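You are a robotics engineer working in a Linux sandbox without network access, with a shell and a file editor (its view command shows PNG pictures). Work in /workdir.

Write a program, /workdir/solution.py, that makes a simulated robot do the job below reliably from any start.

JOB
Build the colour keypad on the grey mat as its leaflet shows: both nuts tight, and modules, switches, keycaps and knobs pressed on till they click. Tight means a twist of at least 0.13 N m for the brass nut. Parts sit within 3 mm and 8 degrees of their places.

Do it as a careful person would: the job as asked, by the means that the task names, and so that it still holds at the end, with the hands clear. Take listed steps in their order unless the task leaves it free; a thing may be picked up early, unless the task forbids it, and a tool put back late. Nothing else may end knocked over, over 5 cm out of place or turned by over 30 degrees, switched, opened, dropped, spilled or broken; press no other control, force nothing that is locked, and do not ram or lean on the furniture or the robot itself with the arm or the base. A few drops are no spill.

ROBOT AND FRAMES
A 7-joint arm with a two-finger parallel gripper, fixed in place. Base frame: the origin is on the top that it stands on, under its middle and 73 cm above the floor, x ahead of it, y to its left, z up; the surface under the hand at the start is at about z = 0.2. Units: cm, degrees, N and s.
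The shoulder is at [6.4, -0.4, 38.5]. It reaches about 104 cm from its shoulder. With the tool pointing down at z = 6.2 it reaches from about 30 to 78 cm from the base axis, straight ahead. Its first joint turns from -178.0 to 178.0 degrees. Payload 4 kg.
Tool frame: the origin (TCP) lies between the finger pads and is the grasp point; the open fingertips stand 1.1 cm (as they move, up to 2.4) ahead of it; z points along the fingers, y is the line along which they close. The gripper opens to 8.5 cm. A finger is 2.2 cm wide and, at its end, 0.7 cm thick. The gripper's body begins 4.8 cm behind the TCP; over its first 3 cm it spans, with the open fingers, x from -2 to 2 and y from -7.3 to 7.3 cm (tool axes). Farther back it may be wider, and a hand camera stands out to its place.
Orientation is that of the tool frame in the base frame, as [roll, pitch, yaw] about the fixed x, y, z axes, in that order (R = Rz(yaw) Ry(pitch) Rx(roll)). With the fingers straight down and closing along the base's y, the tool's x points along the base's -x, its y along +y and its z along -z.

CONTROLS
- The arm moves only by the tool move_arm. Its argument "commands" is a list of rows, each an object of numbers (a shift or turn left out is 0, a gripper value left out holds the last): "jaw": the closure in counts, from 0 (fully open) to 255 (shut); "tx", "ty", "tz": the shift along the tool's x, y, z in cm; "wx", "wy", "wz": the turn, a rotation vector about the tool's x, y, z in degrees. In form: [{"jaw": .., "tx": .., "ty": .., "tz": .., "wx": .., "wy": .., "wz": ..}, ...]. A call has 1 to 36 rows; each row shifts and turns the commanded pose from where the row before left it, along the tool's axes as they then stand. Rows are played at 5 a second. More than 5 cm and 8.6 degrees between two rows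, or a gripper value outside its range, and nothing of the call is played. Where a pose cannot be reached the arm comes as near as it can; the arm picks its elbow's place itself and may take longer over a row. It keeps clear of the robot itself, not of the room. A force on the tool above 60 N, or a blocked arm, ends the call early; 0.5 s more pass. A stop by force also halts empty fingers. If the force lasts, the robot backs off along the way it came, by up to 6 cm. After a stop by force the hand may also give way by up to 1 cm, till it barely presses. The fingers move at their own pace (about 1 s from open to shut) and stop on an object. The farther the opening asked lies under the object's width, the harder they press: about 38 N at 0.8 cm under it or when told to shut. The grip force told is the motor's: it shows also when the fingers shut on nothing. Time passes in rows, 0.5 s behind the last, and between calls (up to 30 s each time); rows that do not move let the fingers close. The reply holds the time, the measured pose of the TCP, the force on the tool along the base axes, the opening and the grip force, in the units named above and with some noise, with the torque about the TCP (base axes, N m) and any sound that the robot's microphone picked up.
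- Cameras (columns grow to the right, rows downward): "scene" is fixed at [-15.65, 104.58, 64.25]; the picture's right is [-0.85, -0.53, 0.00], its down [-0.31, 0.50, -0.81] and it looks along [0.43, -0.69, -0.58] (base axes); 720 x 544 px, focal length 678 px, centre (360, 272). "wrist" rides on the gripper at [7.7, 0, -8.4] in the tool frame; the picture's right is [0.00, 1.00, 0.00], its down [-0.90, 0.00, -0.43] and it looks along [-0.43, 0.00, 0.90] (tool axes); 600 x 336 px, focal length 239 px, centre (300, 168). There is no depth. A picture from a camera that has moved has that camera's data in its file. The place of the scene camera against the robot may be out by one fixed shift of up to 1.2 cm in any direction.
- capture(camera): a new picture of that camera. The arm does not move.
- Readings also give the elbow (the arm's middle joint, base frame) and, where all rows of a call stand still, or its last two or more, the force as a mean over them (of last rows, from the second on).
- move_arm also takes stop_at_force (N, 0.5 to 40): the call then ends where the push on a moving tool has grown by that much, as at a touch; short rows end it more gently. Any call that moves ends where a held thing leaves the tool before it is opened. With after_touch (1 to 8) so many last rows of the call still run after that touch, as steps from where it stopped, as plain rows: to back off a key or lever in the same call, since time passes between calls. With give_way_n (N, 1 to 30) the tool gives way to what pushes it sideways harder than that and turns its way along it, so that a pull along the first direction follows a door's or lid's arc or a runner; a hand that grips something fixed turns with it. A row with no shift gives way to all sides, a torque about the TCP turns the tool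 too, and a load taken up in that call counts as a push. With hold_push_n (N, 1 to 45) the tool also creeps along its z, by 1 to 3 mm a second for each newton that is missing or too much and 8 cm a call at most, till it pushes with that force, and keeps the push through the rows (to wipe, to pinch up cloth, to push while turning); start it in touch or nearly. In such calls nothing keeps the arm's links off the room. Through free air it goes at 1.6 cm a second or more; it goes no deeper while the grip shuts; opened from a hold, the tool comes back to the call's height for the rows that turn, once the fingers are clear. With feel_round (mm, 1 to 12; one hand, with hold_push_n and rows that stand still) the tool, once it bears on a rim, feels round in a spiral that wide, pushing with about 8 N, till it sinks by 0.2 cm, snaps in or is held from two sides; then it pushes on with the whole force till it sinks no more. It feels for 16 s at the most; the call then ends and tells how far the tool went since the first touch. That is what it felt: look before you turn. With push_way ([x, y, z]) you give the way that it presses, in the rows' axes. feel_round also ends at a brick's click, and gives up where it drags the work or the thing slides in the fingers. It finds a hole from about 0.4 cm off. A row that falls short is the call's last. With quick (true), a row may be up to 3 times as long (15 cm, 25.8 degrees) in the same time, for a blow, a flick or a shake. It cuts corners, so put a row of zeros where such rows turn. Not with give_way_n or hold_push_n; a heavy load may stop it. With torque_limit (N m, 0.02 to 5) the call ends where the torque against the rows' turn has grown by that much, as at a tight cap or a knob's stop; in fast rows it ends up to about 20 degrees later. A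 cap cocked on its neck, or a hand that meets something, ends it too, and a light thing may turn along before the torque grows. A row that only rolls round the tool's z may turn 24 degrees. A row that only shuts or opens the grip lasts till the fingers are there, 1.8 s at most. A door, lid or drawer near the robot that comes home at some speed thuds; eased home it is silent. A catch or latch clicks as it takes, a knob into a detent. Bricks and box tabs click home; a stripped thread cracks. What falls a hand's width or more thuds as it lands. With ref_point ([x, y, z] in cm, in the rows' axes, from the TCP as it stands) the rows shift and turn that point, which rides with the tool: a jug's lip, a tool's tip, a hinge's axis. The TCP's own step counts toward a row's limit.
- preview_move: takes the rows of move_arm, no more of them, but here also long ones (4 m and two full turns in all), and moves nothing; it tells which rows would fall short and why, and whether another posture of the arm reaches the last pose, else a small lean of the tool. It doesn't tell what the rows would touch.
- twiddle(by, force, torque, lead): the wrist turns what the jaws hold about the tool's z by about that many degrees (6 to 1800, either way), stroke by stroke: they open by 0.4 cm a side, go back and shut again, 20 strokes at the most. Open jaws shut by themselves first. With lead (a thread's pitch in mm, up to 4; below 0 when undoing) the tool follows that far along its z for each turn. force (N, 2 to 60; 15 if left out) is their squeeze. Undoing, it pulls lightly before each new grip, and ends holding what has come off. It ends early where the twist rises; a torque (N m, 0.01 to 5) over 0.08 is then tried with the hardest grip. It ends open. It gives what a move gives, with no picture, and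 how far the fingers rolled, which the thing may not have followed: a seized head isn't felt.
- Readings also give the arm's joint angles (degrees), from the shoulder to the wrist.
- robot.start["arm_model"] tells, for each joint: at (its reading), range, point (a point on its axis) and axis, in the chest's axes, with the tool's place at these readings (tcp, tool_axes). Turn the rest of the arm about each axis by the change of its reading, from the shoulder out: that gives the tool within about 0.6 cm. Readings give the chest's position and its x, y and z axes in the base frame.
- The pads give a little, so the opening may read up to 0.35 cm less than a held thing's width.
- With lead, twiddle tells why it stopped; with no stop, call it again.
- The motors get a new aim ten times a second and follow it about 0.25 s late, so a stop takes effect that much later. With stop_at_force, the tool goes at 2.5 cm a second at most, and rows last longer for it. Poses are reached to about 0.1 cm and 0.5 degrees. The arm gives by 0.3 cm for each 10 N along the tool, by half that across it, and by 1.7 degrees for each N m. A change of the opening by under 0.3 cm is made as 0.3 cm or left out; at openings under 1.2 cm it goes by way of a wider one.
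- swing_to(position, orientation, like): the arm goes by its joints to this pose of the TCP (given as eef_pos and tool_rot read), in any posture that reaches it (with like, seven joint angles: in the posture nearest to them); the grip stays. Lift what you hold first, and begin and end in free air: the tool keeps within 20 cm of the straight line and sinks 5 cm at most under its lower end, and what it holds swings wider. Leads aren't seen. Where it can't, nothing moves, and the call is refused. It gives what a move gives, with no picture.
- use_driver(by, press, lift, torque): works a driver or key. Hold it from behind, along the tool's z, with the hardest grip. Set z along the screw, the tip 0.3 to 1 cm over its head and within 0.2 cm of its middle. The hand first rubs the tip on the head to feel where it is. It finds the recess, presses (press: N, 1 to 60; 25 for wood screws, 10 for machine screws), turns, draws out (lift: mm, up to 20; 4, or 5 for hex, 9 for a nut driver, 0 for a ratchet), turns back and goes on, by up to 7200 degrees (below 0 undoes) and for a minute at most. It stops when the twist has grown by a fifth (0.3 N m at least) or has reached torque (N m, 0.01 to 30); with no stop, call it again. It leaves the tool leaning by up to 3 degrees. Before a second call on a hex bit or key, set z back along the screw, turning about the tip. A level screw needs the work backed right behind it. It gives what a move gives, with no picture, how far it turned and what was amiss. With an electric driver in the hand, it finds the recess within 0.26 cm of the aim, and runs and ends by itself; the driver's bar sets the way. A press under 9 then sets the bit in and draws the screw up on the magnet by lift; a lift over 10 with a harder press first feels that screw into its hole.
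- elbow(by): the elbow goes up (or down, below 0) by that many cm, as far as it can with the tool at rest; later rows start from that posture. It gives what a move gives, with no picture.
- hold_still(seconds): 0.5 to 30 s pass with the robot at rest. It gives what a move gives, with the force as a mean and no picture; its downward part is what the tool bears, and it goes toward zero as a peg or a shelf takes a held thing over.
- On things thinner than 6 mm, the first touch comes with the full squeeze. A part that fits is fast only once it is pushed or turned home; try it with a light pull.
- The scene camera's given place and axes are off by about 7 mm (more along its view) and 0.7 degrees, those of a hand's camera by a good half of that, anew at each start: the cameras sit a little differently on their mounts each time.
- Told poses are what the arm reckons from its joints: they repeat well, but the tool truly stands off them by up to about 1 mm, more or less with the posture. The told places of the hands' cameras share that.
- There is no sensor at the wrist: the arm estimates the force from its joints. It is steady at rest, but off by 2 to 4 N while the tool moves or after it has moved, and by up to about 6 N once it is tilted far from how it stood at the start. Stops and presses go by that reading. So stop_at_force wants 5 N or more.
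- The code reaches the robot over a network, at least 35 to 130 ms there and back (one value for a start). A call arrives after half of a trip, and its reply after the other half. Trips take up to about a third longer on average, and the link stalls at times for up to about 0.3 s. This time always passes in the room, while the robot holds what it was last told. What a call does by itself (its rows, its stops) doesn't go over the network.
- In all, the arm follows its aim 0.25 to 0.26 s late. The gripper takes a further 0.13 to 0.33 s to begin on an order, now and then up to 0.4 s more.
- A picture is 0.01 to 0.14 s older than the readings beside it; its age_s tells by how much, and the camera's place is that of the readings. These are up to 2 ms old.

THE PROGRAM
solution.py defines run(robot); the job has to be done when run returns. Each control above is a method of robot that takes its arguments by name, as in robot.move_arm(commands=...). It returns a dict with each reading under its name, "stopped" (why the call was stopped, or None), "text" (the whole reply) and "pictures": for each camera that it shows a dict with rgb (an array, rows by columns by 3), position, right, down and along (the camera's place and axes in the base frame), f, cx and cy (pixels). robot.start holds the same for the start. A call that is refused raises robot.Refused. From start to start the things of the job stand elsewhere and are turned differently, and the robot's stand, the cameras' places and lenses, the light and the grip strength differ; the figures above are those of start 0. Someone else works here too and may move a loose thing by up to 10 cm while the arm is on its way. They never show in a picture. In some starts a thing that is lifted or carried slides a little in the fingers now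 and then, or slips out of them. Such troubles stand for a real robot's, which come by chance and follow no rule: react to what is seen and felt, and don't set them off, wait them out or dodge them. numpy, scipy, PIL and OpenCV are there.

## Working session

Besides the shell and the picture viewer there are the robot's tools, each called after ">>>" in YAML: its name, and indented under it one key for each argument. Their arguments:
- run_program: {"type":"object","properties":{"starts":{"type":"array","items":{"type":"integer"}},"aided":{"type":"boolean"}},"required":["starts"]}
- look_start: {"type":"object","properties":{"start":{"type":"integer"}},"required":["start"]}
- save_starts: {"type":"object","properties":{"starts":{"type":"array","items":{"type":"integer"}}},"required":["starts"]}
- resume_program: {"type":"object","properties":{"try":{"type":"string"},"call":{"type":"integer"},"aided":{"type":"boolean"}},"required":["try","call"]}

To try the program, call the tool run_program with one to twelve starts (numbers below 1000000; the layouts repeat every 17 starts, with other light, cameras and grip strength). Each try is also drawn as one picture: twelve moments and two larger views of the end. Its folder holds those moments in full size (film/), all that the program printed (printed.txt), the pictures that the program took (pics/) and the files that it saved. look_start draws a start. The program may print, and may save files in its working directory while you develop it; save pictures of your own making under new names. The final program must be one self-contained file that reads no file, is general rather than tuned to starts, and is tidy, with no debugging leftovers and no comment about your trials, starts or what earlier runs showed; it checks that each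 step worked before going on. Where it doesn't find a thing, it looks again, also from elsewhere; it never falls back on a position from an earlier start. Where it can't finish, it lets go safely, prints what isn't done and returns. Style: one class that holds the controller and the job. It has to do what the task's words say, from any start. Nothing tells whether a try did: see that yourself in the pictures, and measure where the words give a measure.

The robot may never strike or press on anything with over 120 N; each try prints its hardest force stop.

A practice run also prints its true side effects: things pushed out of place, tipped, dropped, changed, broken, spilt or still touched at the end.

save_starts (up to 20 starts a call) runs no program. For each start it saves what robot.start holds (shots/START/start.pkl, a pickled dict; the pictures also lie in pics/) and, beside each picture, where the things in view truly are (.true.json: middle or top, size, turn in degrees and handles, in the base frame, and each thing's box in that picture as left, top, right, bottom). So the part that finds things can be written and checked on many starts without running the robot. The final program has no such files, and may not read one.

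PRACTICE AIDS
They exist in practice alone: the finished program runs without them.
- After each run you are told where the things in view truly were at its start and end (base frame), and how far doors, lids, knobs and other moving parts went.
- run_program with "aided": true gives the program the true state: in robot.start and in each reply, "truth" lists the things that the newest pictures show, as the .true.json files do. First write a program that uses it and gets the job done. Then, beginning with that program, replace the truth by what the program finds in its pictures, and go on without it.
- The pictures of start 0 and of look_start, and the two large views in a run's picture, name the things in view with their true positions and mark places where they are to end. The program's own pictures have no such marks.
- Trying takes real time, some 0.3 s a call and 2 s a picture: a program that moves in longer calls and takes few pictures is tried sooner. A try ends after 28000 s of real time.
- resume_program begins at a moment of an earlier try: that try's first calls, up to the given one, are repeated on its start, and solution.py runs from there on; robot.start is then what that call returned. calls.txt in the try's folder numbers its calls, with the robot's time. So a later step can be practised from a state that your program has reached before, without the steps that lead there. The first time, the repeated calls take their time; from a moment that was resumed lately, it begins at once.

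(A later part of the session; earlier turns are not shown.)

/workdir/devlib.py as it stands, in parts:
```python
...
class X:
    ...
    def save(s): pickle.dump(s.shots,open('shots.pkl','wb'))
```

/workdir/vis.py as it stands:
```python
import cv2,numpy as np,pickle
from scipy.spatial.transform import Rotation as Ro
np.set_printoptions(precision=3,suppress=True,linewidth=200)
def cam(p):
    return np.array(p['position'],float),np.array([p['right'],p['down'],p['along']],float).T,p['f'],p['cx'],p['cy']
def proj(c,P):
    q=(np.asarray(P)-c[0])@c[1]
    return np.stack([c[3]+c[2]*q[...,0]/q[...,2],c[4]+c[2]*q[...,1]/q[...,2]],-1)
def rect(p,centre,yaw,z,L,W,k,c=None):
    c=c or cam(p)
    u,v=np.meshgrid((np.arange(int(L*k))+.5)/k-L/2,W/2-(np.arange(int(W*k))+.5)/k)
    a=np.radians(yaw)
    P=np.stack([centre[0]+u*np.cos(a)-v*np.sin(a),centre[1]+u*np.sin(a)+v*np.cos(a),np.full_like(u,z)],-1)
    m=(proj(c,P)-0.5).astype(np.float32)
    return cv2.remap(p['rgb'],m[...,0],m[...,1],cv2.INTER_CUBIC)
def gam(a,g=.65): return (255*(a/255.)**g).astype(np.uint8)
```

View /workdir/v/a.png

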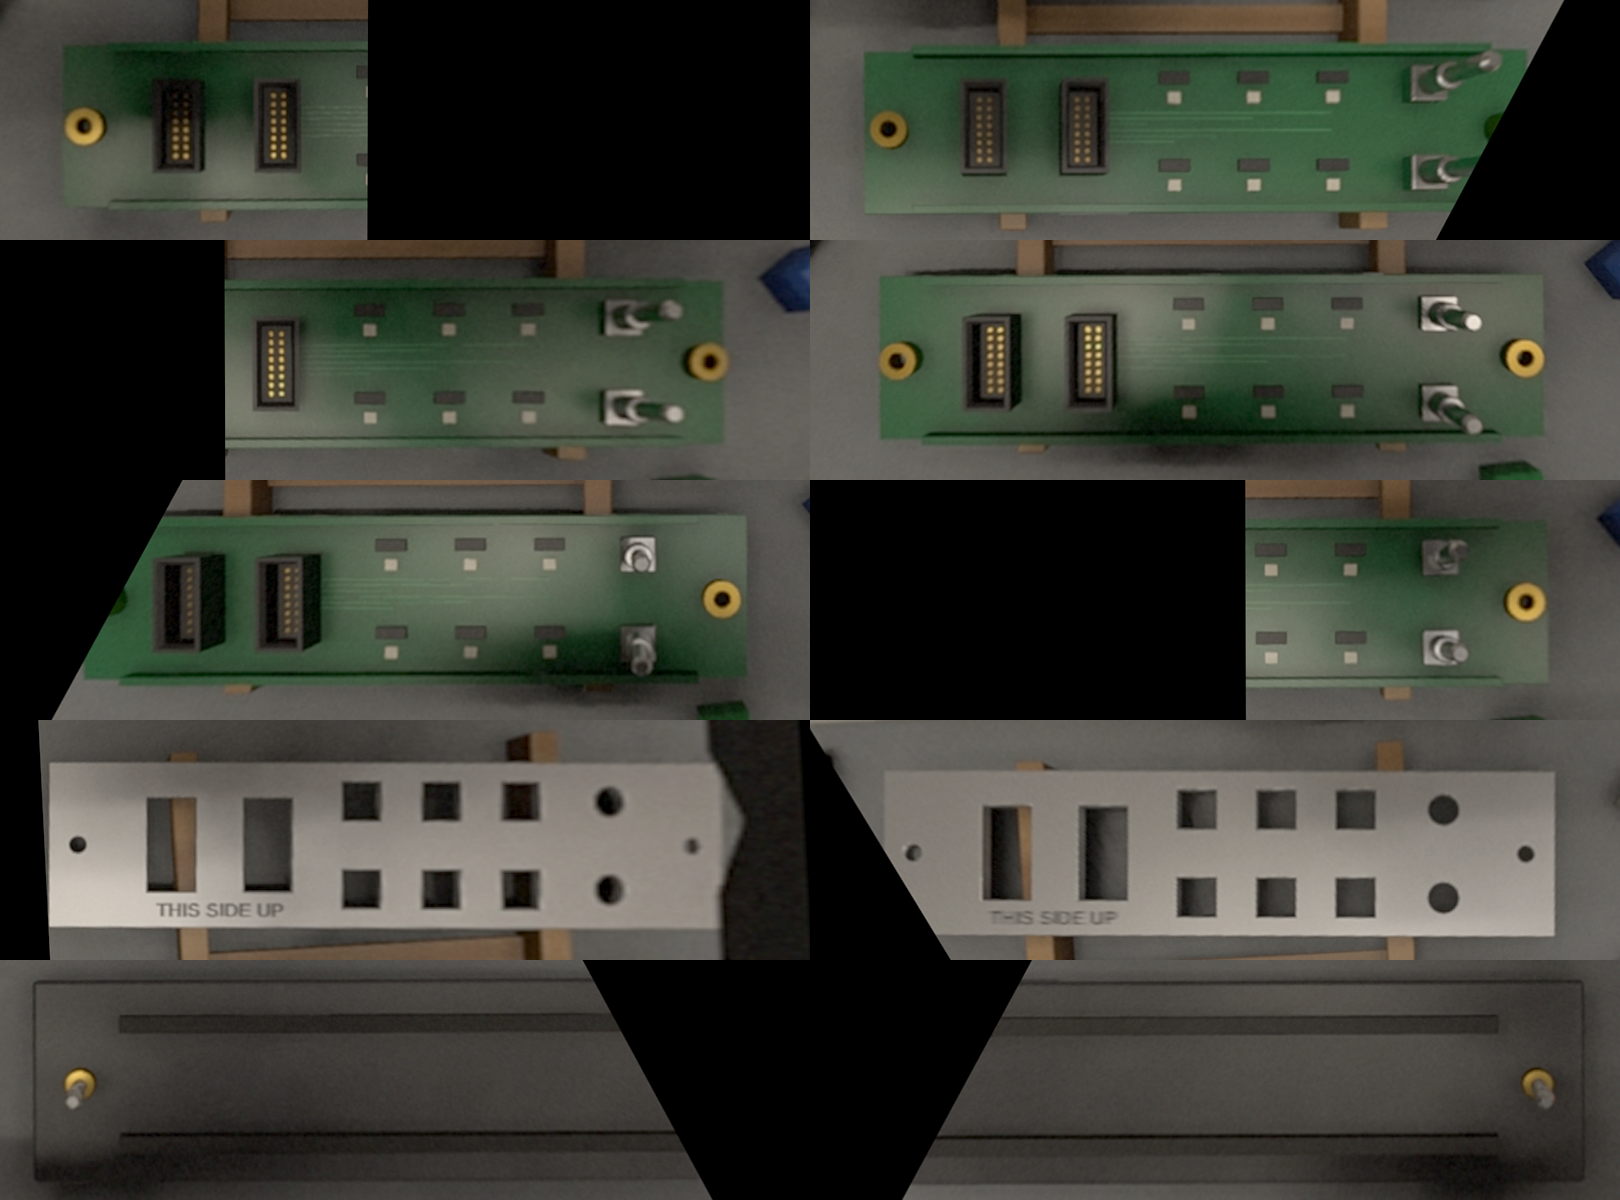

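```bash
cd /workdir; cat >> vis.py <<'E'
from scipy.optimize import least_squares
def Z(a):
    c,s=np.cos(np.radians(a)),np.sin(np.radians(a)); return np.array([[c,-s,0],[s,c,0],[0,0,1.]])
def box(x,y,w,h,z): return np.array([[x-w/2,y-h/2,z],[x+w/2,y-h/2,z],[x+w/2,y+h/2,z],[x-w/2,y+h/2,z]])
def ring(x,y,r,z,n=16):
    a=np.arange(n)*2*np.pi/n; r=r/np.cos(np.pi/n)**.67; return np.c_[x+r*np.cos(a),y+r*np.sin(a),np.full(n,z)]
def fixcam(p,m):
    c=cam(p); return (c[0]+c[1]@m[:3],c[1]@Ro.from_rotvec(m[3:6],degrees=True).as_matrix(),c[2]+(m[6] if len(m)>6 else 0),c[3],c[4])
def samp(img,uv):
    sh=uv.shape[:-1]; m=(uv.reshape(-1,uv.shape[-2],2)-.5).astype(np.float32)
    return cv2.remap(img,m[...,0],m[...,1],cv2.INTER_LINEAR,borderMode=cv2.BORDER_REPLICATE).reshape(sh+(-1,))
def measure(img,uv,n,col,r):
    s=np.arange(-r-1,r+1.01,.5)
    pr=samp(img,uv[:,None]+n[:,None]*s[None,:,None]); v=np.einsum('nlc,nc->nl',pr,col)
    g=(v[:,:-2]-v[:,2:]); s=s[1:-1]
    k=np.argmax((g*np.exp(-.5*(s/(r*.9))**2))[:,1:-1],1)+1; i=np.arange(len(k))
    for _ in range(2):
        k=np.clip(k+(g[i,k+1]>g[i,k])-(g[i,k-1]>g[i,k]),1,len(s)-2)
    a,b,c=g[i,k-1],g[i,k],g[i,k+1]
    d=s[k]+.5*np.clip(.5*(a-c)/np.minimum(a-2*b+c,-1e-6),-1,1)
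    return d,b
LUM=np.array([1,1,1.])/3; GRN=np.array([-.5,1,-.5]); YEL=np.array([.5,.5,-1]); RED=np.array([1,-.5,-.5]); BLU=-YEL
def segs(loops,c,pose,step=4,fixed=None):
    """loops: (verts,col,hull?) -> indices into stacked verts"""
    R,t=pose; out=[];o=0
    for V,col,hull in loops:
        uv=proj(c,V@R.T+t)
        idx=cv2.convexHull(uv.astype(np.float32),returnPoints=False)[:,0] if hull else np.arange(len(V))
        q=uv[idx]; area=np.sum(q[:,0]*np.roll(q[:,1],-1)-q[:,1]*np.roll(q[:,0],-1))
        if area<0: idx=idx[::-1]
        for a,b in zip(idx,np.roll(idx,-1)):
            L=np.linalg.norm(uv[b]-uv[a]); d=(uv[b]-uv[a])/max(L,1e-9)
            m=1 if L<8 else int(min(60,max(1,(L-4)//step+1)))
            for f in ([.5] if m==1 else np.linspace(2.5/L,1-2.5/L,m)): out.append((o+a,o+b,f,d[1],-d[0],*col))
        o+=len(V)
    out=np.array(out); return out[:,0].astype(int),out[:,1].astype(int),out[:,2:3],out[:,3:5],out[:,5:8]
def fit(views,build,x0,free,ranges=(8,5,3,2,2),minc=3,prior=None,verbose=True,vmax=205):
    """views: list of (img,pic); build(x,i)->(cam,[(loops,pose)])"""
    x=np.array(x0,float); free=np.array(free)
    def pts(x,i,tab):
        c,objs=build(x,i); o=[]
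        for (loops,pose),(a,b,f) in zip(objs,tab):
            V=np.vstack([l[0] for l in loops])@pose[0].T+pose[1]; o.append(proj(c,V[a]*(1-f)+V[b]*f))
        return np.vstack(o)
    for r in ranges:
        M=[]
        for i,img in enumerate(views):
            c,objs=build(x,i); S=[segs(l,c,p) for l,p in objs]; tab=[s[:3] for s in S]
            n=np.vstack([s[3] for s in S]); col=np.vstack([s[4] for s in S]); uv=pts(x,i,tab)
            d,g=measure(img,uv,n,col,r)
            ok=(uv[:,0]>4)&(uv[:,0]<596)&(uv[:,1]>4)&(uv[:,1]<vmax)&(g>minc)
            M.append((tab,uv+n*d[:,None],n,ok))
        def res(y):
            z=x.copy(); z[free]=y
            o=[np.sum((pts(z,i,tab)-q)*n,1)[ok] for i,(tab,q,n,ok) in enumerate(M)]
            if prior is not None: o.append(prior(z))
            return np.concatenate(o)
        s=least_squares(res,x[free],loss='cauchy',f_scale=max(.3,r/8),diff_step=None,max_nfev=15,x_scale='jac'); x[free]=s.x
    if verbose: print('n',len(s.fun),'med',np.median(abs(s.fun)))
    return x,M
def draw(pic,c,objs,k=3,crop=None):
    im=cv2.resize(gam(pic['rgb']),None,fx=k,fy=k,interpolation=cv2.INTER_CUBIC)
    for loops,pose in objs:
        for V,col,hull in loops:
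            uv=proj(c,V@pose[0].T+pose[1])*k-.5
            if hull: uv=cv2.convexHull(uv.astype(np.float32))[:,0]
            cv2.polylines(im,[np.round(uv*16).astype(np.int32)],True,(255,0,255),1,cv2.LINE_AA,4)
    if crop is not None:
        u,v,w,h=crop; im=cv2.getRectSubPix(im,(w*k,h*k),(float(u*k),float(v*k)))
    return im
def prep(p): return cv2.GaussianBlur(p['rgb'].astype(np.float32),(0,0),.6)
E
cat > cal1.py <<'E'
from vis import *
S=pickle.load(open('runs/004_start13/shots.pkl','rb'))
P=[s['pictures']['wrist'] for s in S][22:28]; I=[prep(p) for p in P]
def plate(g):
    L=[(box(0,0,g[0],g[1],0),LUM,0)]
    L+=[(ring(s*g[2],0,g[3],0,8),-LUM,0) for s in(-1,1)]
    L+=[(box(x,0,g[6],g[7],0),-LUM,0) for x in g[4:6]]
    L+=[(box(x,s*g[11],g[12],g[12],0),-LUM,0) for x in g[8:11] for s in(-1,1)]
    L+=[(ring(g[13],s*g[14],g[15],0,12),-LUM,0) for s in(-1,1)]
    return L
g=[23.6,5.8,10.8,.3,-7.5,-4.1,1.74,3.28,-.8,2,4.8,1.55,1.4,7.9,1.55,.53]
x=np.r_[0,0,-.7,0,0,0,0, 52,-5.8,1.5,-138,0,0,g]
def build(x,i): return fixcam(P[i],x[:7]),[(plate(x[13:]),(Z(x[10])@Ro.from_rotvec([x[11],x[12],0],degrees=True).as_matrix(),x[7:10]))]
x,M=fit(I,build,x,[0,1,2,3,4,5,7,8,10],ranges=(12,8,5,3,2)); print(x[:13])
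x,M=fit(I,build,x,[0,1,2,3,4,5,7,8,10]+list(range(14,29)),ranges=(3,2)); print(x[:13],x[13:])
x2,M=fit(I,build,x,[0,1,2,3,4,5,6,7,8,10,11,12]+list(range(14,29)),ranges=(3,2)); print(x2[:13],x2[13:])
for i in range(6):
    y=np.r_[x]; 
    y,_=fit([I[i]],lambda x,_:build(x,i),y,[7,8,9,10],ranges=(2,2),verbose=True); print(i,y[7:11])
np.save('cal13.npy',x)
cv2.imwrite('v/a.png',np.vstack([draw(P[i],*build(x,i),k=3)[:600] for i in (2,4)])[:,:,::-1])
E
time python3 cal1.py
```

```text
n 1581 med 0.15653022330587923
[  -0.047    0.349   -0.656    0.013   -0.053    0.211    0.      51.96    -5.547    1.5   -138.335    0.       0.   ]
n 1582 med 0.12097601634396218
[  -0.047    0.357   -0.644    0.05    -0.051    0.201    0.      51.957   -5.549    1.5   -138.324    0.       0.   ] [23.6    5.783 10.788  0.294 -7.49  -4.105  1.742  3.326 -0.81   1.991  4.79   1.546  1.395  7.891  1.547  0.545]
n 1583 med 0.12288786828229896
[  -0.062    0.376   -0.653    0.122    0.005    0.222    0.24    51.954   -5.553    1.5   -138.316   -0.114    0.099] [23.6    5.784 10.786  0.295 -7.494 -4.112  1.741  3.324 -0.816  1.985  4.784  1.547  1.396  7.886  1.548  0.546]
n 200 med 0.08324585093525531
0 [  51.96    -5.541    1.476 -138.353]
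n 393 med 0.10591779591613172
1 [  51.96    -5.549    1.505 -138.333]
n 190 med 0.11060523234209534
2 [  51.95    -5.543    1.509 -138.341]
n 190 med 0.11292822562389229
3 [  51.951   -5.552    1.503 -138.357]
n 407 med 0.11709357094597297
4 [  51.955   -5.552    1.499 -138.329]
n 202 med 0.0909898117441317
5 [  51.971   -5.54     1.51  -138.319]
real	0m2.120s
user	0m3.008s
sys	0m0.239s
```

```bash
cd /workdir; cat > cal2.py <<'E'
from vis import *
S=pickle.load(open('runs/004_start13/shots.pkl','rb')); m=np.load('cal13.npy')[:7]
PP=[s['pictures']['wrist'] for s in S]
P=PP[10:22]; I=[prep(p) for p in P]
names='L W z ledy ledw ledh ledz padY padw padh padz bushR bushz holeR sockW sockH sockz encW encz shaftR shaftz railW railz railL'.split()
def board(g):
    g=dict(zip(names,g))
    L=[(box(0,0,g['L'],g['W'],g['z']),GRN,0)]
    for x in(-.8,2,4.8):
        for y in (-1.55,1.55):
            L+=[(box(x,y+g['ledy'],g['ledw'],g['ledh'],g['ledz']),RED*.5+LUM,0),(box(x,y+g['padY'],g['padw'],g['padh'],g['padz']),-GRN,0)]
    for s in(-1,1):
        L+=[(ring(s*10.8,0,g['bushR'],g['bushz'],12),np.array([1,0,-1.]),0),(ring(s*10.8,0,g['holeR'],g['bushz'],8),-LUM,0)]
        L+=[(np.vstack([box(7.9,s*1.55,g['encW'],g['encW'],z) for z in (g['z'],g['encz'])]),-GRN,1),(ring(7.9,s*1.55,g['shaftR'],g['shaftz'],8),LUM,0)]
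    for x in(-7.5,-4.1): L+=[(np.vstack([box(x,0,g['sockW'],g['sockH'],z) for z in (g['z'],g['sockz'])]),-GRN-LUM*.3,1)]
    return L
g=[23.6,5.8,.16,-.45,.45,.45,.2,.28,1.1,.45,.2,.65,.55,.3,1.6,3.2,.8,1.2,.5,.3,2.3,5.8,.5,20]
x=np.r_[46,.6,1.2,-135,g]
def build(x,i): return fixcam(P[i],m),[(board(x[4:]),(Z(x[3]),x[:3]))]
x,M=fit(I,build,x,[0,1,3],ranges=(8,5,3)); print(x[:4])
x,M=fit(I,build,x,[0,1,3]+list(range(4,25)),ranges=(4,3,2,2)); print(x[:4],dict(zip(names,x[4:].round(2).tolist())))
ims=[draw(P[i],*build(x,i),k=2)[:400] for i in (3,6)]
P=PP[28:34]; I=[prep(p) for p in P]
names='L W z0 z1 colR colz studX studR studz ribY ribW ribL ribz'.split()
def base(g):
    g=dict(zip(names,g))
    L=[(np.vstack([box(0,0,g['L'],g['W'],z) for z in (g['z0'],g['z1'])]),-LUM,1)]
    for s in(-1,1):
        L+=[(ring(s*g['studX'],0,g['colR'],g['colz'],12),np.array([1,0,-1.]),0),(ring(s*g['studX'],0,g['studR'],g['studz'],8),LUM,0)]
        L+=[(np.vstack([box(0,s*g['ribY'],g['ribL'],g['ribW'],z) for z in (g['z1'],g['ribz'])]),-LUM,1)]
    return L
x=np.r_[38.3,8.4,.2,-135,[25,7,0,.8,.5,1,10.8,.2,3.3,2.1,.6,18.8,1.0]]
def build(x,i): return fixcam(P[i],m),[(base(x[4:]),(Z(x[3]),x[:3]))]
x,M=fit(I,build,x,[0,1,3],ranges=(8,5,3),minc=1); print(x[:4])
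x,M=fit(I,build,x,[0,1,3]+list(range(4,17)),ranges=(5,4,3,2,2),minc=1); print(x[:4],dict(zip(names,x[4:].round(2).tolist())))
ims+=[draw(P[i],*build(x,i),k=2)[:400] for i in (0,4)]
cv2.imwrite('v/a.png',np.vstack(ims)[:,:,::-1])
E
time python3 cal2.py
```

```text
n 3046 med 0.6497695464964655
[  46.034    0.809    1.2   -134.911]
n 2947 med 0.28821903779909425
[  46.018    0.82     1.2   -134.947] {'L': 23.55, 'W': 5.79, 'z': 0.2, 'ledy': -0.38, 'ledw': 0.44, 'ledh': 0.39, 'ledz': 0.27, 'padY': 0.32, 'padw': 1.1, 'padh': 0.44, 'padz': 0.28, 'bushR': 0.63, 'bushz': 0.61, 'holeR': 0.3, 'sockW': 1.55, 'sockH': 3.14, 'sockz': 1.06, 'encW': 1.19, 'encz': 0.64, 'shaftR': 0.22, 'shaftz': 2.32, 'railW': 5.8, 'railz': 0.5, 'railL': 20.0}
n 1823 med 1.6116643743221353
[  38.189    8.583    0.2   -134.947]
n 1822 med 0.22138579303536315
[  38.225    8.595    0.2   -134.927] {'L': 24.91, 'W': 6.88, 'z0': -1.42, 'z1': 1.22, 'colR': 0.49, 'colz': 1.59, 'studX': 10.8, 'studR': 0.17, 'studz': 3.34, 'ribY': 2.0, 'ribW': 0.59, 'ribL': 18.98, 'ribz': 1.63}
real	0m4.861s
user	0m8.346s
sys	0m0.135s
```

View /workdir/v/a.png

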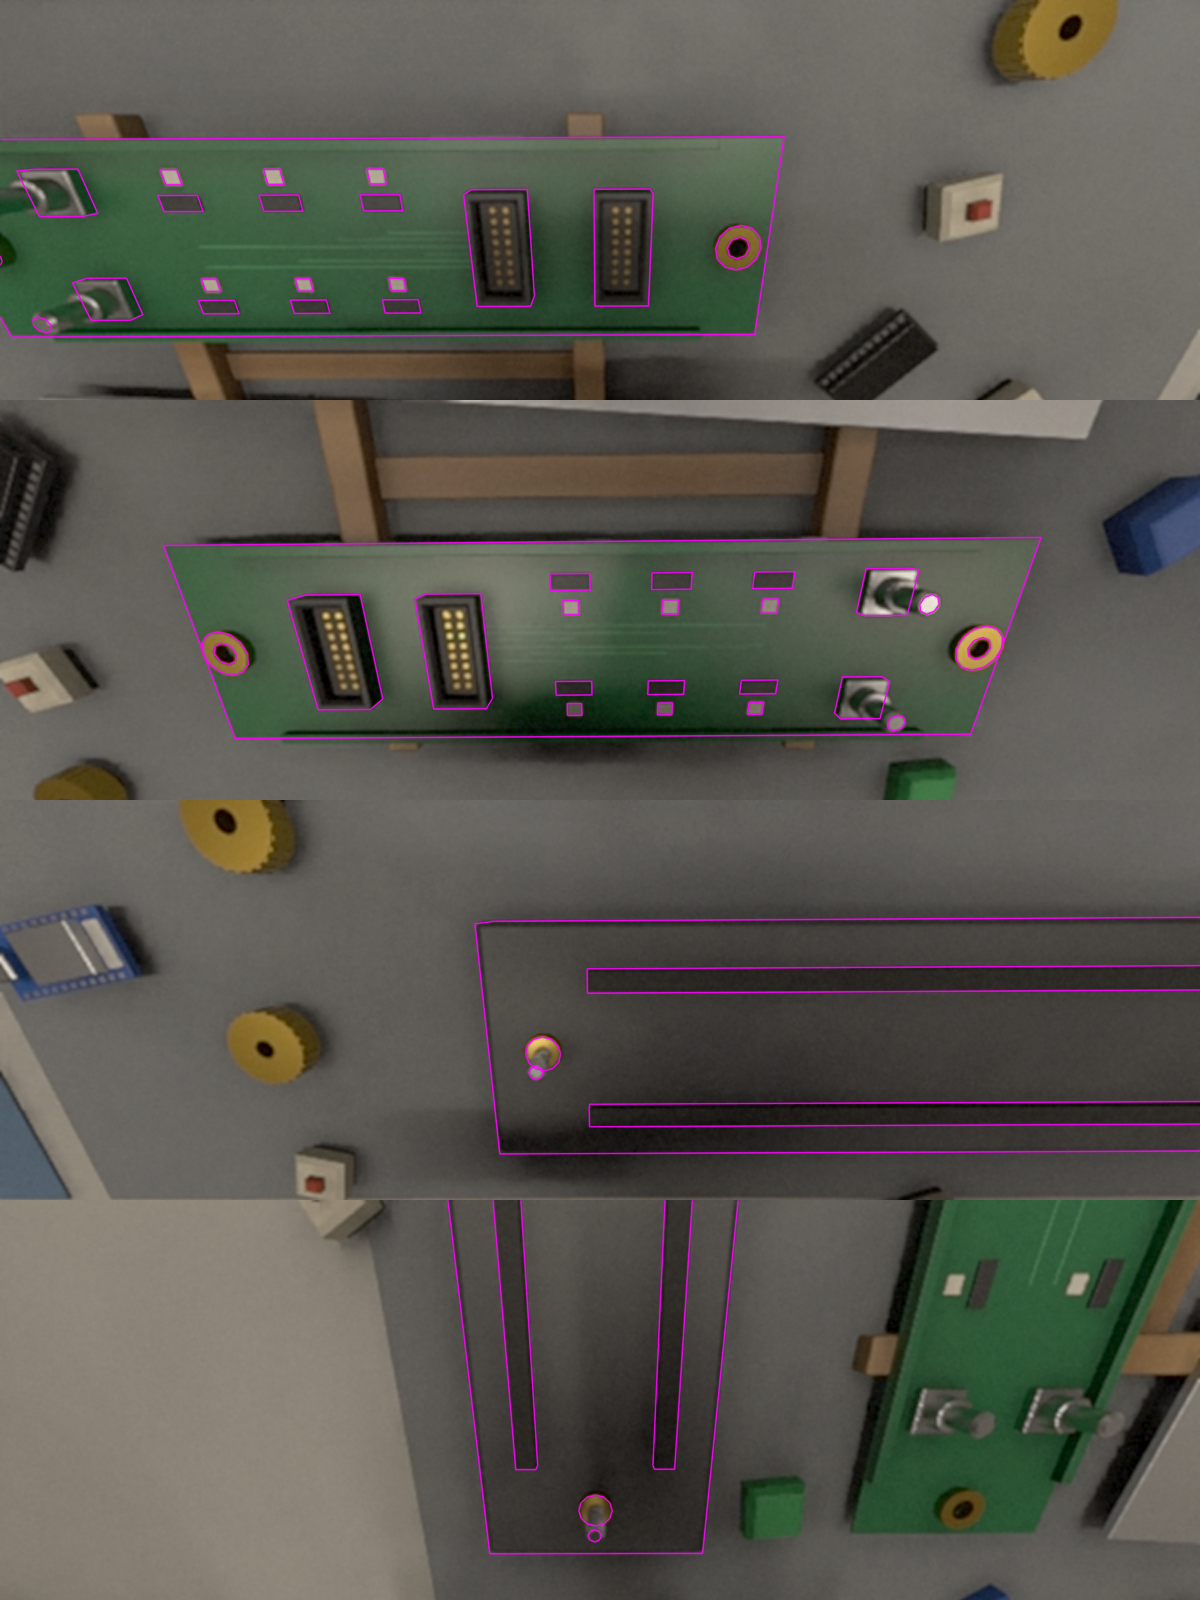

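```bash
cd /workdir; cat > crops.py <<'E'
from vis import *
import json
S=pickle.load(open('runs/004_start13/shots.pkl','rb')); m=np.load('cal13.npy')[:7]
PP=[s['pictures']['wrist'] for s in S][10:]
things={'nut':(55.1,17.4),'radio':(57.3,23.9),'screen':(60.4,9.3),'sw':(57.6,13.8),'green':(34.4,-3.3)}
rows=[]
for n,(x,y) in things.items():
    c=[]
    for p in PP:
        C=fixcam(p,m); uv=proj(C,np.array([x,y,.9])); d=np.array([x,y,.9])-C[0]
        if 30<uv[0]<570 and 25<uv[1]<205 and d@C[1][:,2]>0: c.append((np.degrees(np.arccos(-d[2]/np.linalg.norm(d))),p,uv,C,d))
    c.sort(key=lambda t:-t[0]); r=[]
    for k in np.linspace(0,len(c)*.7,5).astype(int):
        a,p,uv,C,d=c[k]
        z=d/np.linalg.norm(d); xx=np.cross(z,[0,0,1]); xx/=np.linalg.norm(xx); yy=np.cross(z,xx)
        w=4.4 if n in('radio','screen') else 3.0
        u,v=np.meshgrid(np.linspace(-w/2,w/2,300),np.linspace(-w/2,w/2,300))
        P=np.array([x,y,.9])+u[...,None]*xx+v[...,None]*yy
        mm=(proj(C,P)-.5).astype(np.float32); im=gam(cv2.remap(p['rgb'],mm[...,0],mm[...,1],cv2.INTER_CUBIC),.55)
        cv2.putText(im,f'{a:.0f}',(5,20),0,.7,(255,255,0),1); r.append(im)
    rows.append(np.hstack(r))
cv2.imwrite('v/a.png',np.vstack(rows)[:,:,::-1])
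E
python3 crops.py
```

```text
(no output)
```

View /workdir/v/a.png

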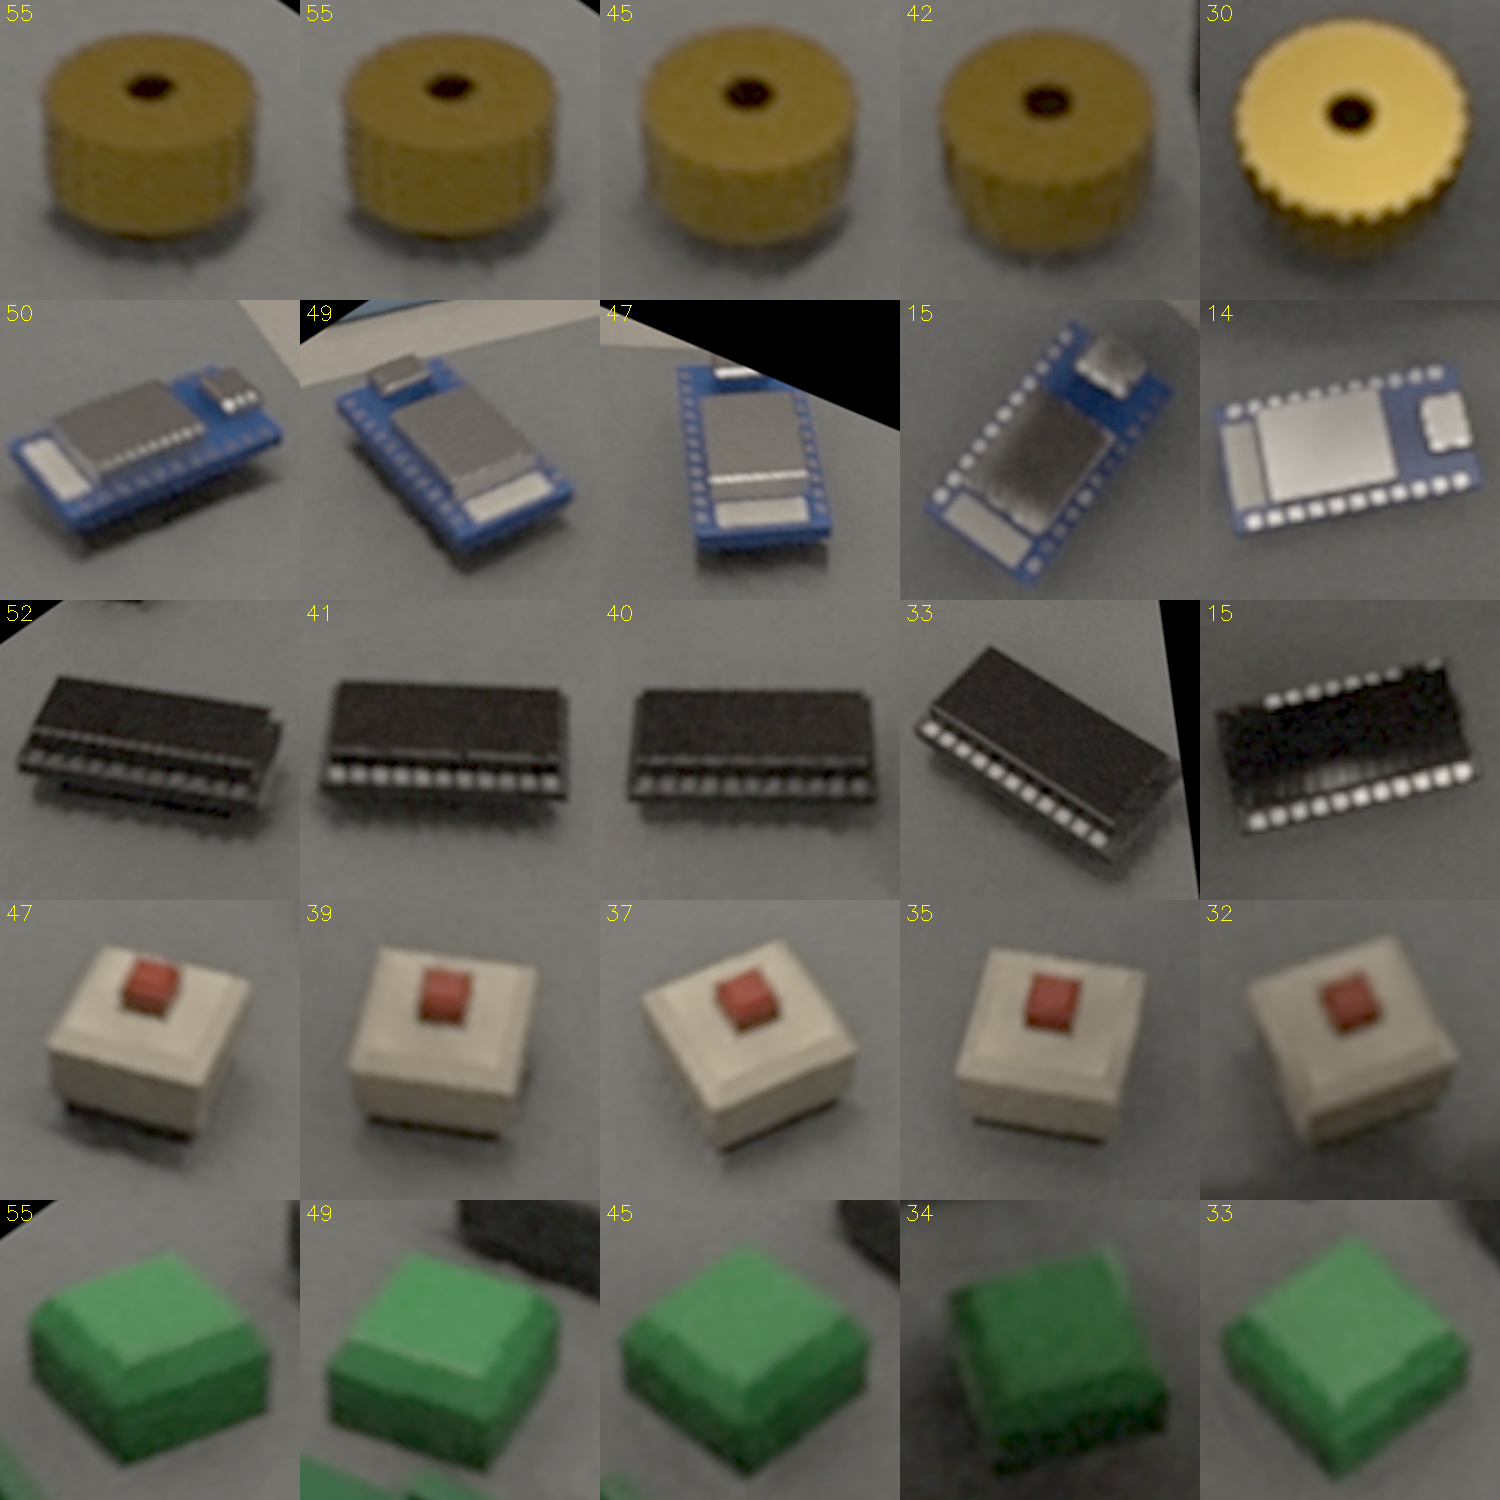

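```bash
cd /workdir; cat > cal3.py <<'E'
from vis import *
S=pickle.load(open('runs/004_start13/shots.pkl','rb')); m=np.load('cal13.npy')[:7]
PP=[s['pictures']['wrist'] for s in S][10:]; II=[prep(p) for p in PP]
def hull(*L): return np.vstack(L)
BR=np.array([1,0,-1.])
def nut(g): return [(hull(ring(0,0,g[0],g[1],20),ring(0,0,g[0],g[2],20)),BR,1),(ring(0,0,g[3],g[2],8),-LUM,0)]
def cap(g): return [(hull(box(0,0,g[0],g[0],g[1]),box(0,0,g[0],g[0],g[2]),box(0,0,g[3],g[3],g[4])),GRN,1)]
def sw(g): return [(hull(box(0,0,g[0],g[0],g[1]),box(0,0,g[0],g[0],g[2]),box(0,0,g[3],g[3],g[4])),LUM+BR,1),(hull(box(0,0,g[5],g[5],g[4]),box(0,0,g[5],g[5],g[6])),-LUM*.5+RED,1)]
def radio(g): return [(hull(box(0,0,g[0],g[1],g[2]),box(0,0,g[0],g[1],g[3])),-BR,1),(hull(box(0,g[4],g[5],g[6],g[3]),box(0,g[4],g[5],g[6],g[7])),BR,1),(hull(box(0,g[8],g[9],g[10],g[3]),box(0,g[8],g[9],g[10],g[11])),BR,1),(box(0,g[12],g[13],g[14],g[3]),BR,0)]
def screen(g): return [(hull(box(0,0,g[0],g[1],g[2]),box(0,0,g[0],g[1],g[3]),box(0,g[10],g[4],g[5],g[6]),box(0,0,g[7],g[8],g[9])),-LUM,1)]
def knob(g): return [(hull(ring(0,0,g[0],g[1],20),ring(0,0,g[0],g[2],20)),-LUM,1),(ring(0,0,g[3],g[4],16),LUM,0)]
ims=[]
for name,f,p,g in [('nut',nut,(55.1,17.4,0),[1.05,0,1.4,.25]),('cap',cap,(34.4,-3.3,-129),[1.8,0,.8,1.5,1.2]),('sw',sw,(57.6,13.8,149),[1.6,.5,1.2,1.3,1.35,.45,1.7]),
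   ('radio',radio,(57.3,23.9,145),[1.9,3.6,.8,1.0,.3,1.3,1.7,1.3,-1.5,.8,.6,1.3,1.5,1.3,.45]),('screen',screen,(60.4,9.3,5),[1.9,3.6,.8,1.0,1.4,3.4,1.3,1.2,2.8,0,0]),('knob',knob,(30.5,-6,0),[.85,0,1.6,.65,1.6])]:
    if name=='knob':
        # find from ortho view
        r=rect(PP[19],(30,-5),0,1.6,16,16,20,fixcam(PP[19],m)); cv2.imwrite('v/b.png',gam(r)[:,:,::-1]); break
    idx=[i for i,q in enumerate(PP) if (lambda uv:40<uv[0]<560 and 25<uv[1]<185)(proj(fixcam(q,m),np.array([p[0],p[1],1.]))) and np.linalg.norm(q['position'][:2]-np.array(p[:2]))<22]
    def build(x,i): return fixcam(PP[idx[i]],m),[(f(x[3:]),(Z(x[2]),np.array([x[0],x[1],.2])))]
    I=[II[i] for i in idx]; x=np.r_[p,g]; fr=[0,1]+([2] if name!='nut' else [])
    x,_=fit(I,build,x,fr,ranges=(4,3),verbose=False)
    x,_=fit(I,build,x,fr+list(range(3,len(x))),ranges=(3,3,2,2,2)); print(name,len(idx),x[:3],x[3:].round(2))
    row=[]
    for i in np.linspace(0,len(idx)-1,5).astype(int):
        c,o=build(x,i); uv=proj(c,np.array([x[0],x[1],1.])); row.append(draw(PP[idx[i]],c,o,k=3,crop=(uv[0],uv[1],90,70)))
    ims.append(np.hstack(row))
cv2.imwrite('v/a.png',np.vstack(ims)[:,:,::-1])
E
python3 cal3.py
python3 - <<'E'
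from vis import *
import json
ims=[]
for s in (0,1,2,5,8,11,13,16):
    d=pickle.load(open(f'shots/{s}/start.pkl','rb')); p=d['pictures']['scene']
    r=rect(p,(30,0),0,0.2,140,190,2.6); r=np.ascontiguousarray(r); cv2.circle(r,(int((0-30+70)*2.6),int(95*2.6)),4,(255,0,0),-1)
    for rad in(24,73): cv2.circle(r,(int((6-30+70)*2.6),int(95*2.6)),int(rad*2.6),(255,255,0),1)
    ims.append(gam(r))
cv2.imwrite('v/c.png',np.vstack([np.hstack(ims[:4]),np.hstack(ims[4:])])[:,:,::-1])
E
```

```text
n 65 med 0.4791525080259499
nut 2 [55.08  17.396  0.   ] [1.05 0.   1.4  0.25]
n 86 med 0.15581868306190383
cap 3 [  34.352   -3.355 -129.279] [1.78 0.72 0.81 1.4  1.23]
n 166 med 0.22012408732799166
sw 5 [ 57.579  13.816 149.078] [1.55 0.49 1.2  1.27 1.33 0.45 1.64]
n 251 med 0.31094128895006967
radio 4 [ 57.281  23.855 145.326] [ 1.9   3.64  0.67  0.93  0.28  1.18  1.69  1.75 -1.43  0.71  0.55  1.56  1.49  1.22  0.42]
n 102 med 1.3433522189742226
screen 8 [60.355  9.226  4.736] [ 1.42  3.39  1.31  0.75 14.64  2.74  3.73  1.1   3.76 -0.26 -0.03]
```

View /workdir/v/a.png

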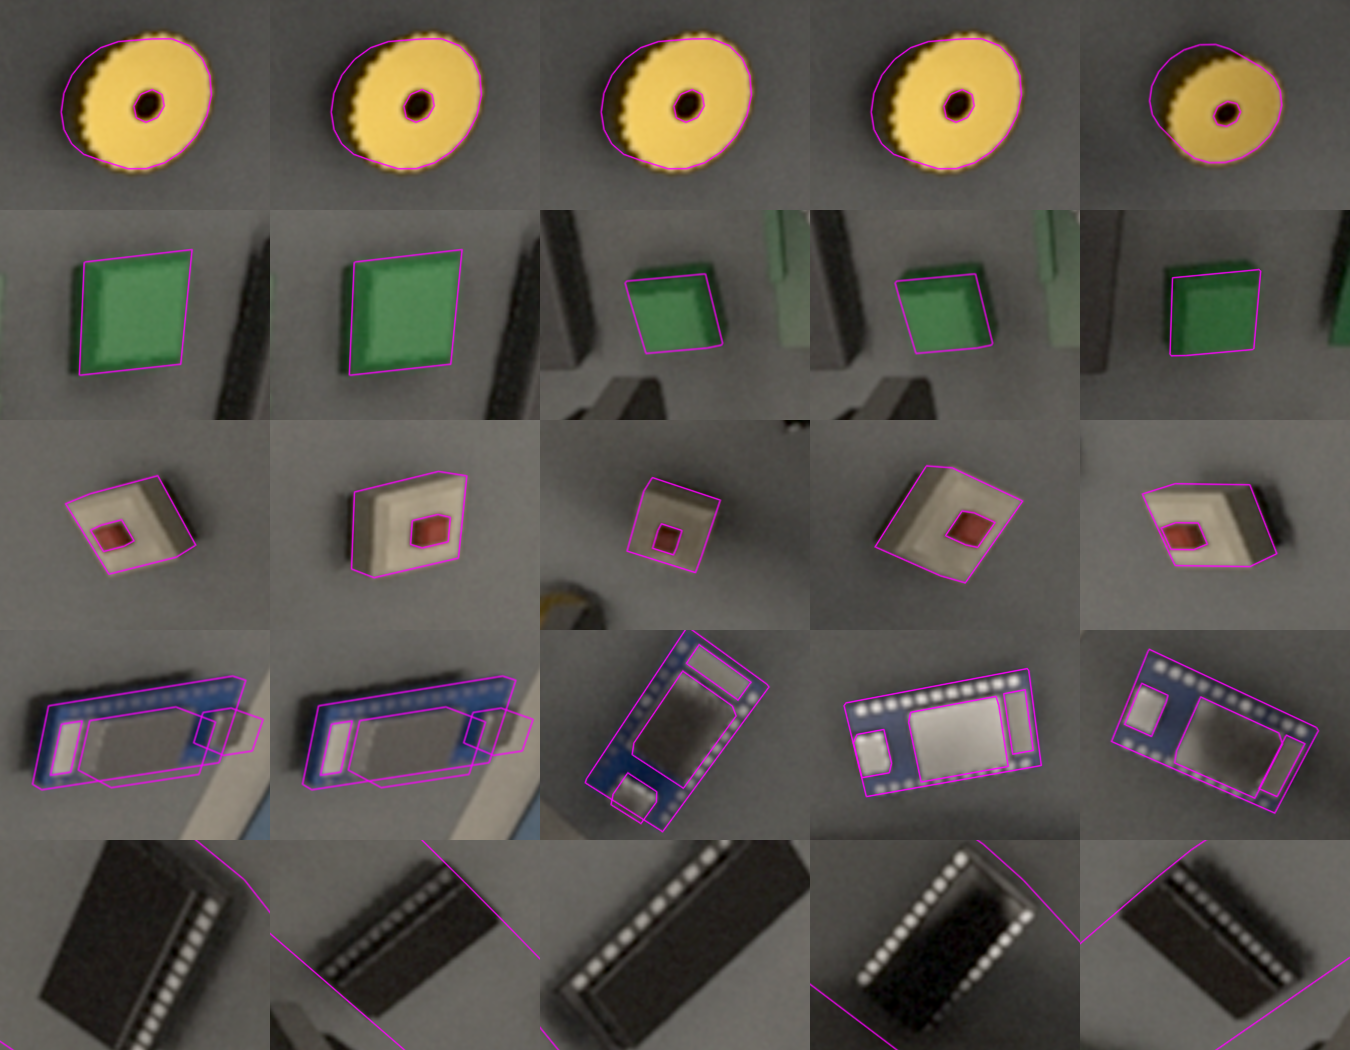

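View /workdir/v/c.png

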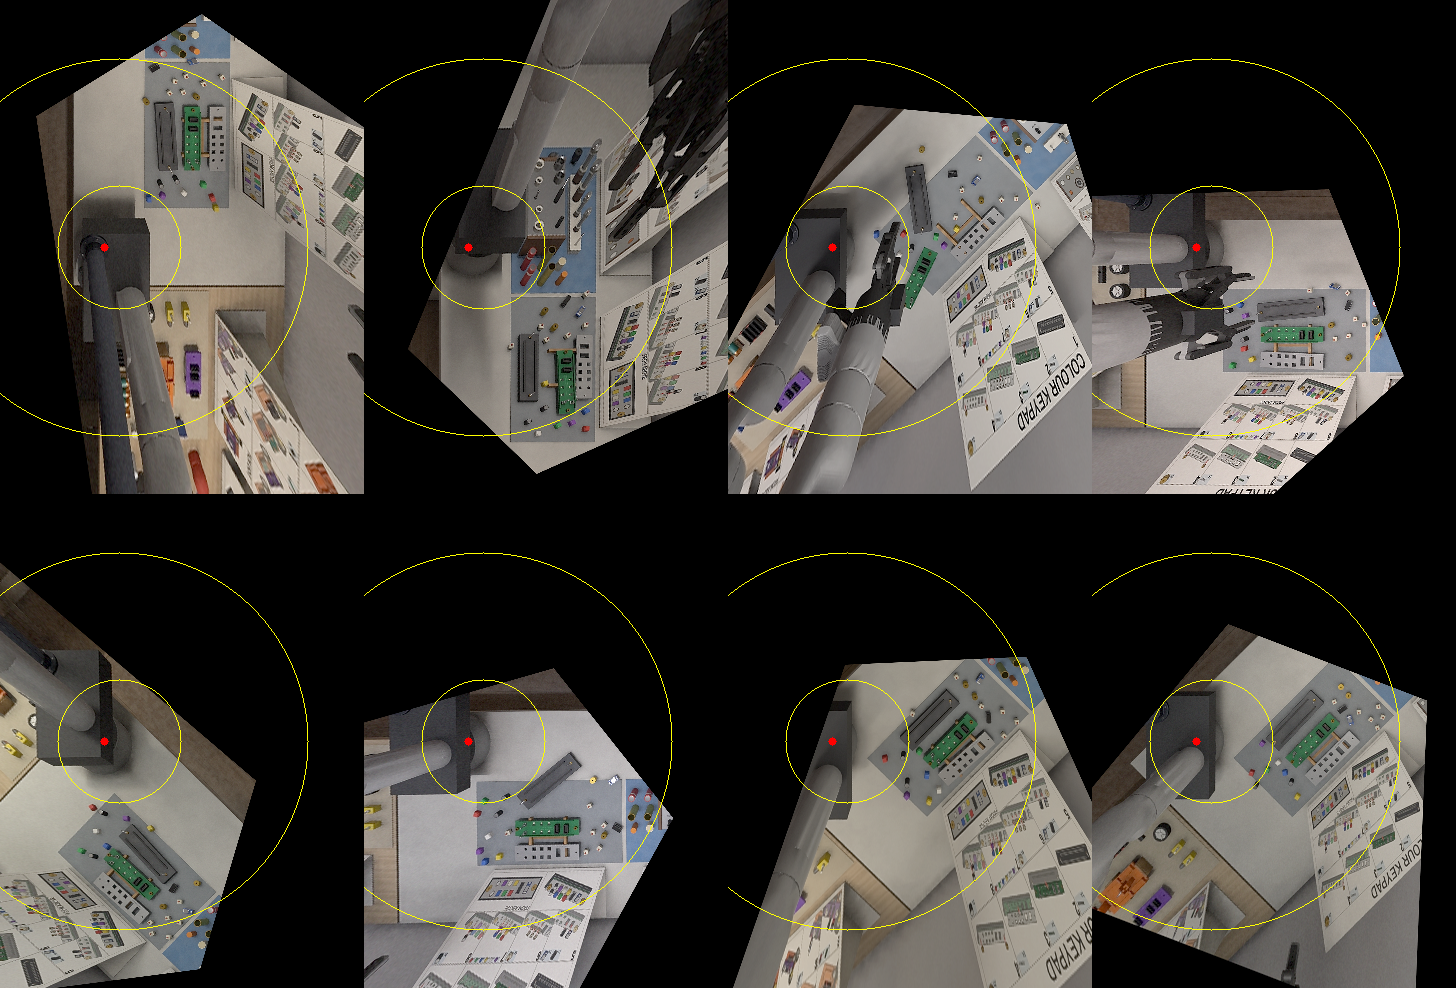

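>>> look_start:
  start: 3

```text
time: 0.0
eef_pos: [42.85, 19.35, 26.64]
tool_rot: [-180.0, 0.1, -180.0]
contact_force: [0.0, 0.0, 0.0]
wrist_torque: [0.0, 0.0, 0.0]
grip_width: 8.52
gripper_force: 0.0
joint angles: [5.4, 27.3, -31.3, 103.7, 17.2, 53.7, 135.8]
elbow: [25.0, 1.19, 76.01]
chest position: [0.01, 0.01, 38.49]
chest axes: [[1.0, 0.0, 0.0], [0.0, 1.0, 0.0], [0.0, 0.0, 1.0]]
pictures: runs/005_start3/pics/000_scene.png, runs/005_start3/pics/000_wrist.png
```

```bash
cd /workdir
python3 - <<'E'
from vis import *
S=pickle.load(open('runs/004_start13/shots.pkl','rb')); m=np.load('cal13.npy')[:7]
def tip(w): return 1.1+5.715*(np.sqrt(1-(w/2/5.715-.094)**2)-.759)
ims=[]
for i in (0,2,3,5):
    s=S[i]; p=s['pictures']['wrist']; c=fixcam(p,m); l=s['last']; w=l['grip_width']
    R=Ro.from_euler('xyz',l['tool_rot'],degrees=True).as_matrix(); t=np.array(l['eef_pos'])
    L=[]
    for sg in(-1,1):
        L.append((np.vstack([box(0,sg*(w/2+.35),2.2,.7,tip(w)),box(0,sg*(w/2+.35),2.2,.7,tip(w)-3.75)]),0,1))
        L.append((np.vstack([box(0,sg*(w/2+1),2.6,2,tip(w)-2.6),box(0,sg*(w/2+1.6),4,4,tip(w)-5.5),box(0,sg*(w/2+1.6),4,5,-6)]),0,1))
    print(w,tip(w),R.T@(c[0]-t))
    ims.append(draw(p,c,[(L,(R,t))],k=2)[300:,200:1000])
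cv2.imwrite('v/a.png',np.vstack([np.hstack(ims[:2]),np.hstack(ims[2:])])[:,:,::-1])
# leaflet + mat from start 0 scene camera
d=pickle.load(open('shots/0/start.pkl','rb')); c=cam(d['pictures']['scene'])
def ray(u,v): return c[1]@np.array([(u-c[3])/c[2],(v-c[4])/c[2],1])
def atz(u,v,z): r=ray(u,v); return c[0]+r*(z-c[0][2])/r[2]
for n,(u,v) in dict(m1=(77,393),m2=(323,208),m3=(484,259),m4=(277,506),l1=(110,362),l2=(289,222),blue=(66,401),orange=(123,474),red=(210,532)).items(): print(n,atz(u,v,.1))
y=atz(289,222,0)[1]; r=ray(205,59); print('top',c[0]+r*(y-c[0][1])/r[1])
for n,(u,v),b in (('orange',(121,455),(123,468)),('red',(208,498),(210,523)),('olive',(160,469),(164,497))):
    q=atz(*b,.2); r=ray(u,v); print(n,q,c[0]+r*(q[1]-c[0][1])/r[1])
E
```

```text
8.52 1.0984491787241784 [ 7.65  -0.179 -9.163]
5.24 2.084270544337062 [ 7.65  -0.179 -9.163]
3.52 2.3449675609158236 [ 7.65  -0.179 -9.173]
1.84 2.4644809758288337 [ 7.65  -0.179 -9.163]
m1 [48.391 70.886  0.1  ]
m2 [47.923 14.88   0.1  ]
m3 [15.669 14.641  0.1  ]
m4 [15.926 70.791  0.1  ]
l1 [49.29  64.597  0.1  ]
l2 [50.336 22.237  0.1  ]
blue [48.444 72.574  0.1  ]
orange [33.531 76.682  0.1  ]
red [20.009 77.055  0.1  ]
top [65.849 22.109 26.956]
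orange [34.098 76.137  0.2  ] [33.674 76.137  2.767]
red [20.683 76.286  0.2  ] [20.149 76.286  4.914]
olive [27.225 76.502  0.2  ] [26.589 76.502  5.453]
```

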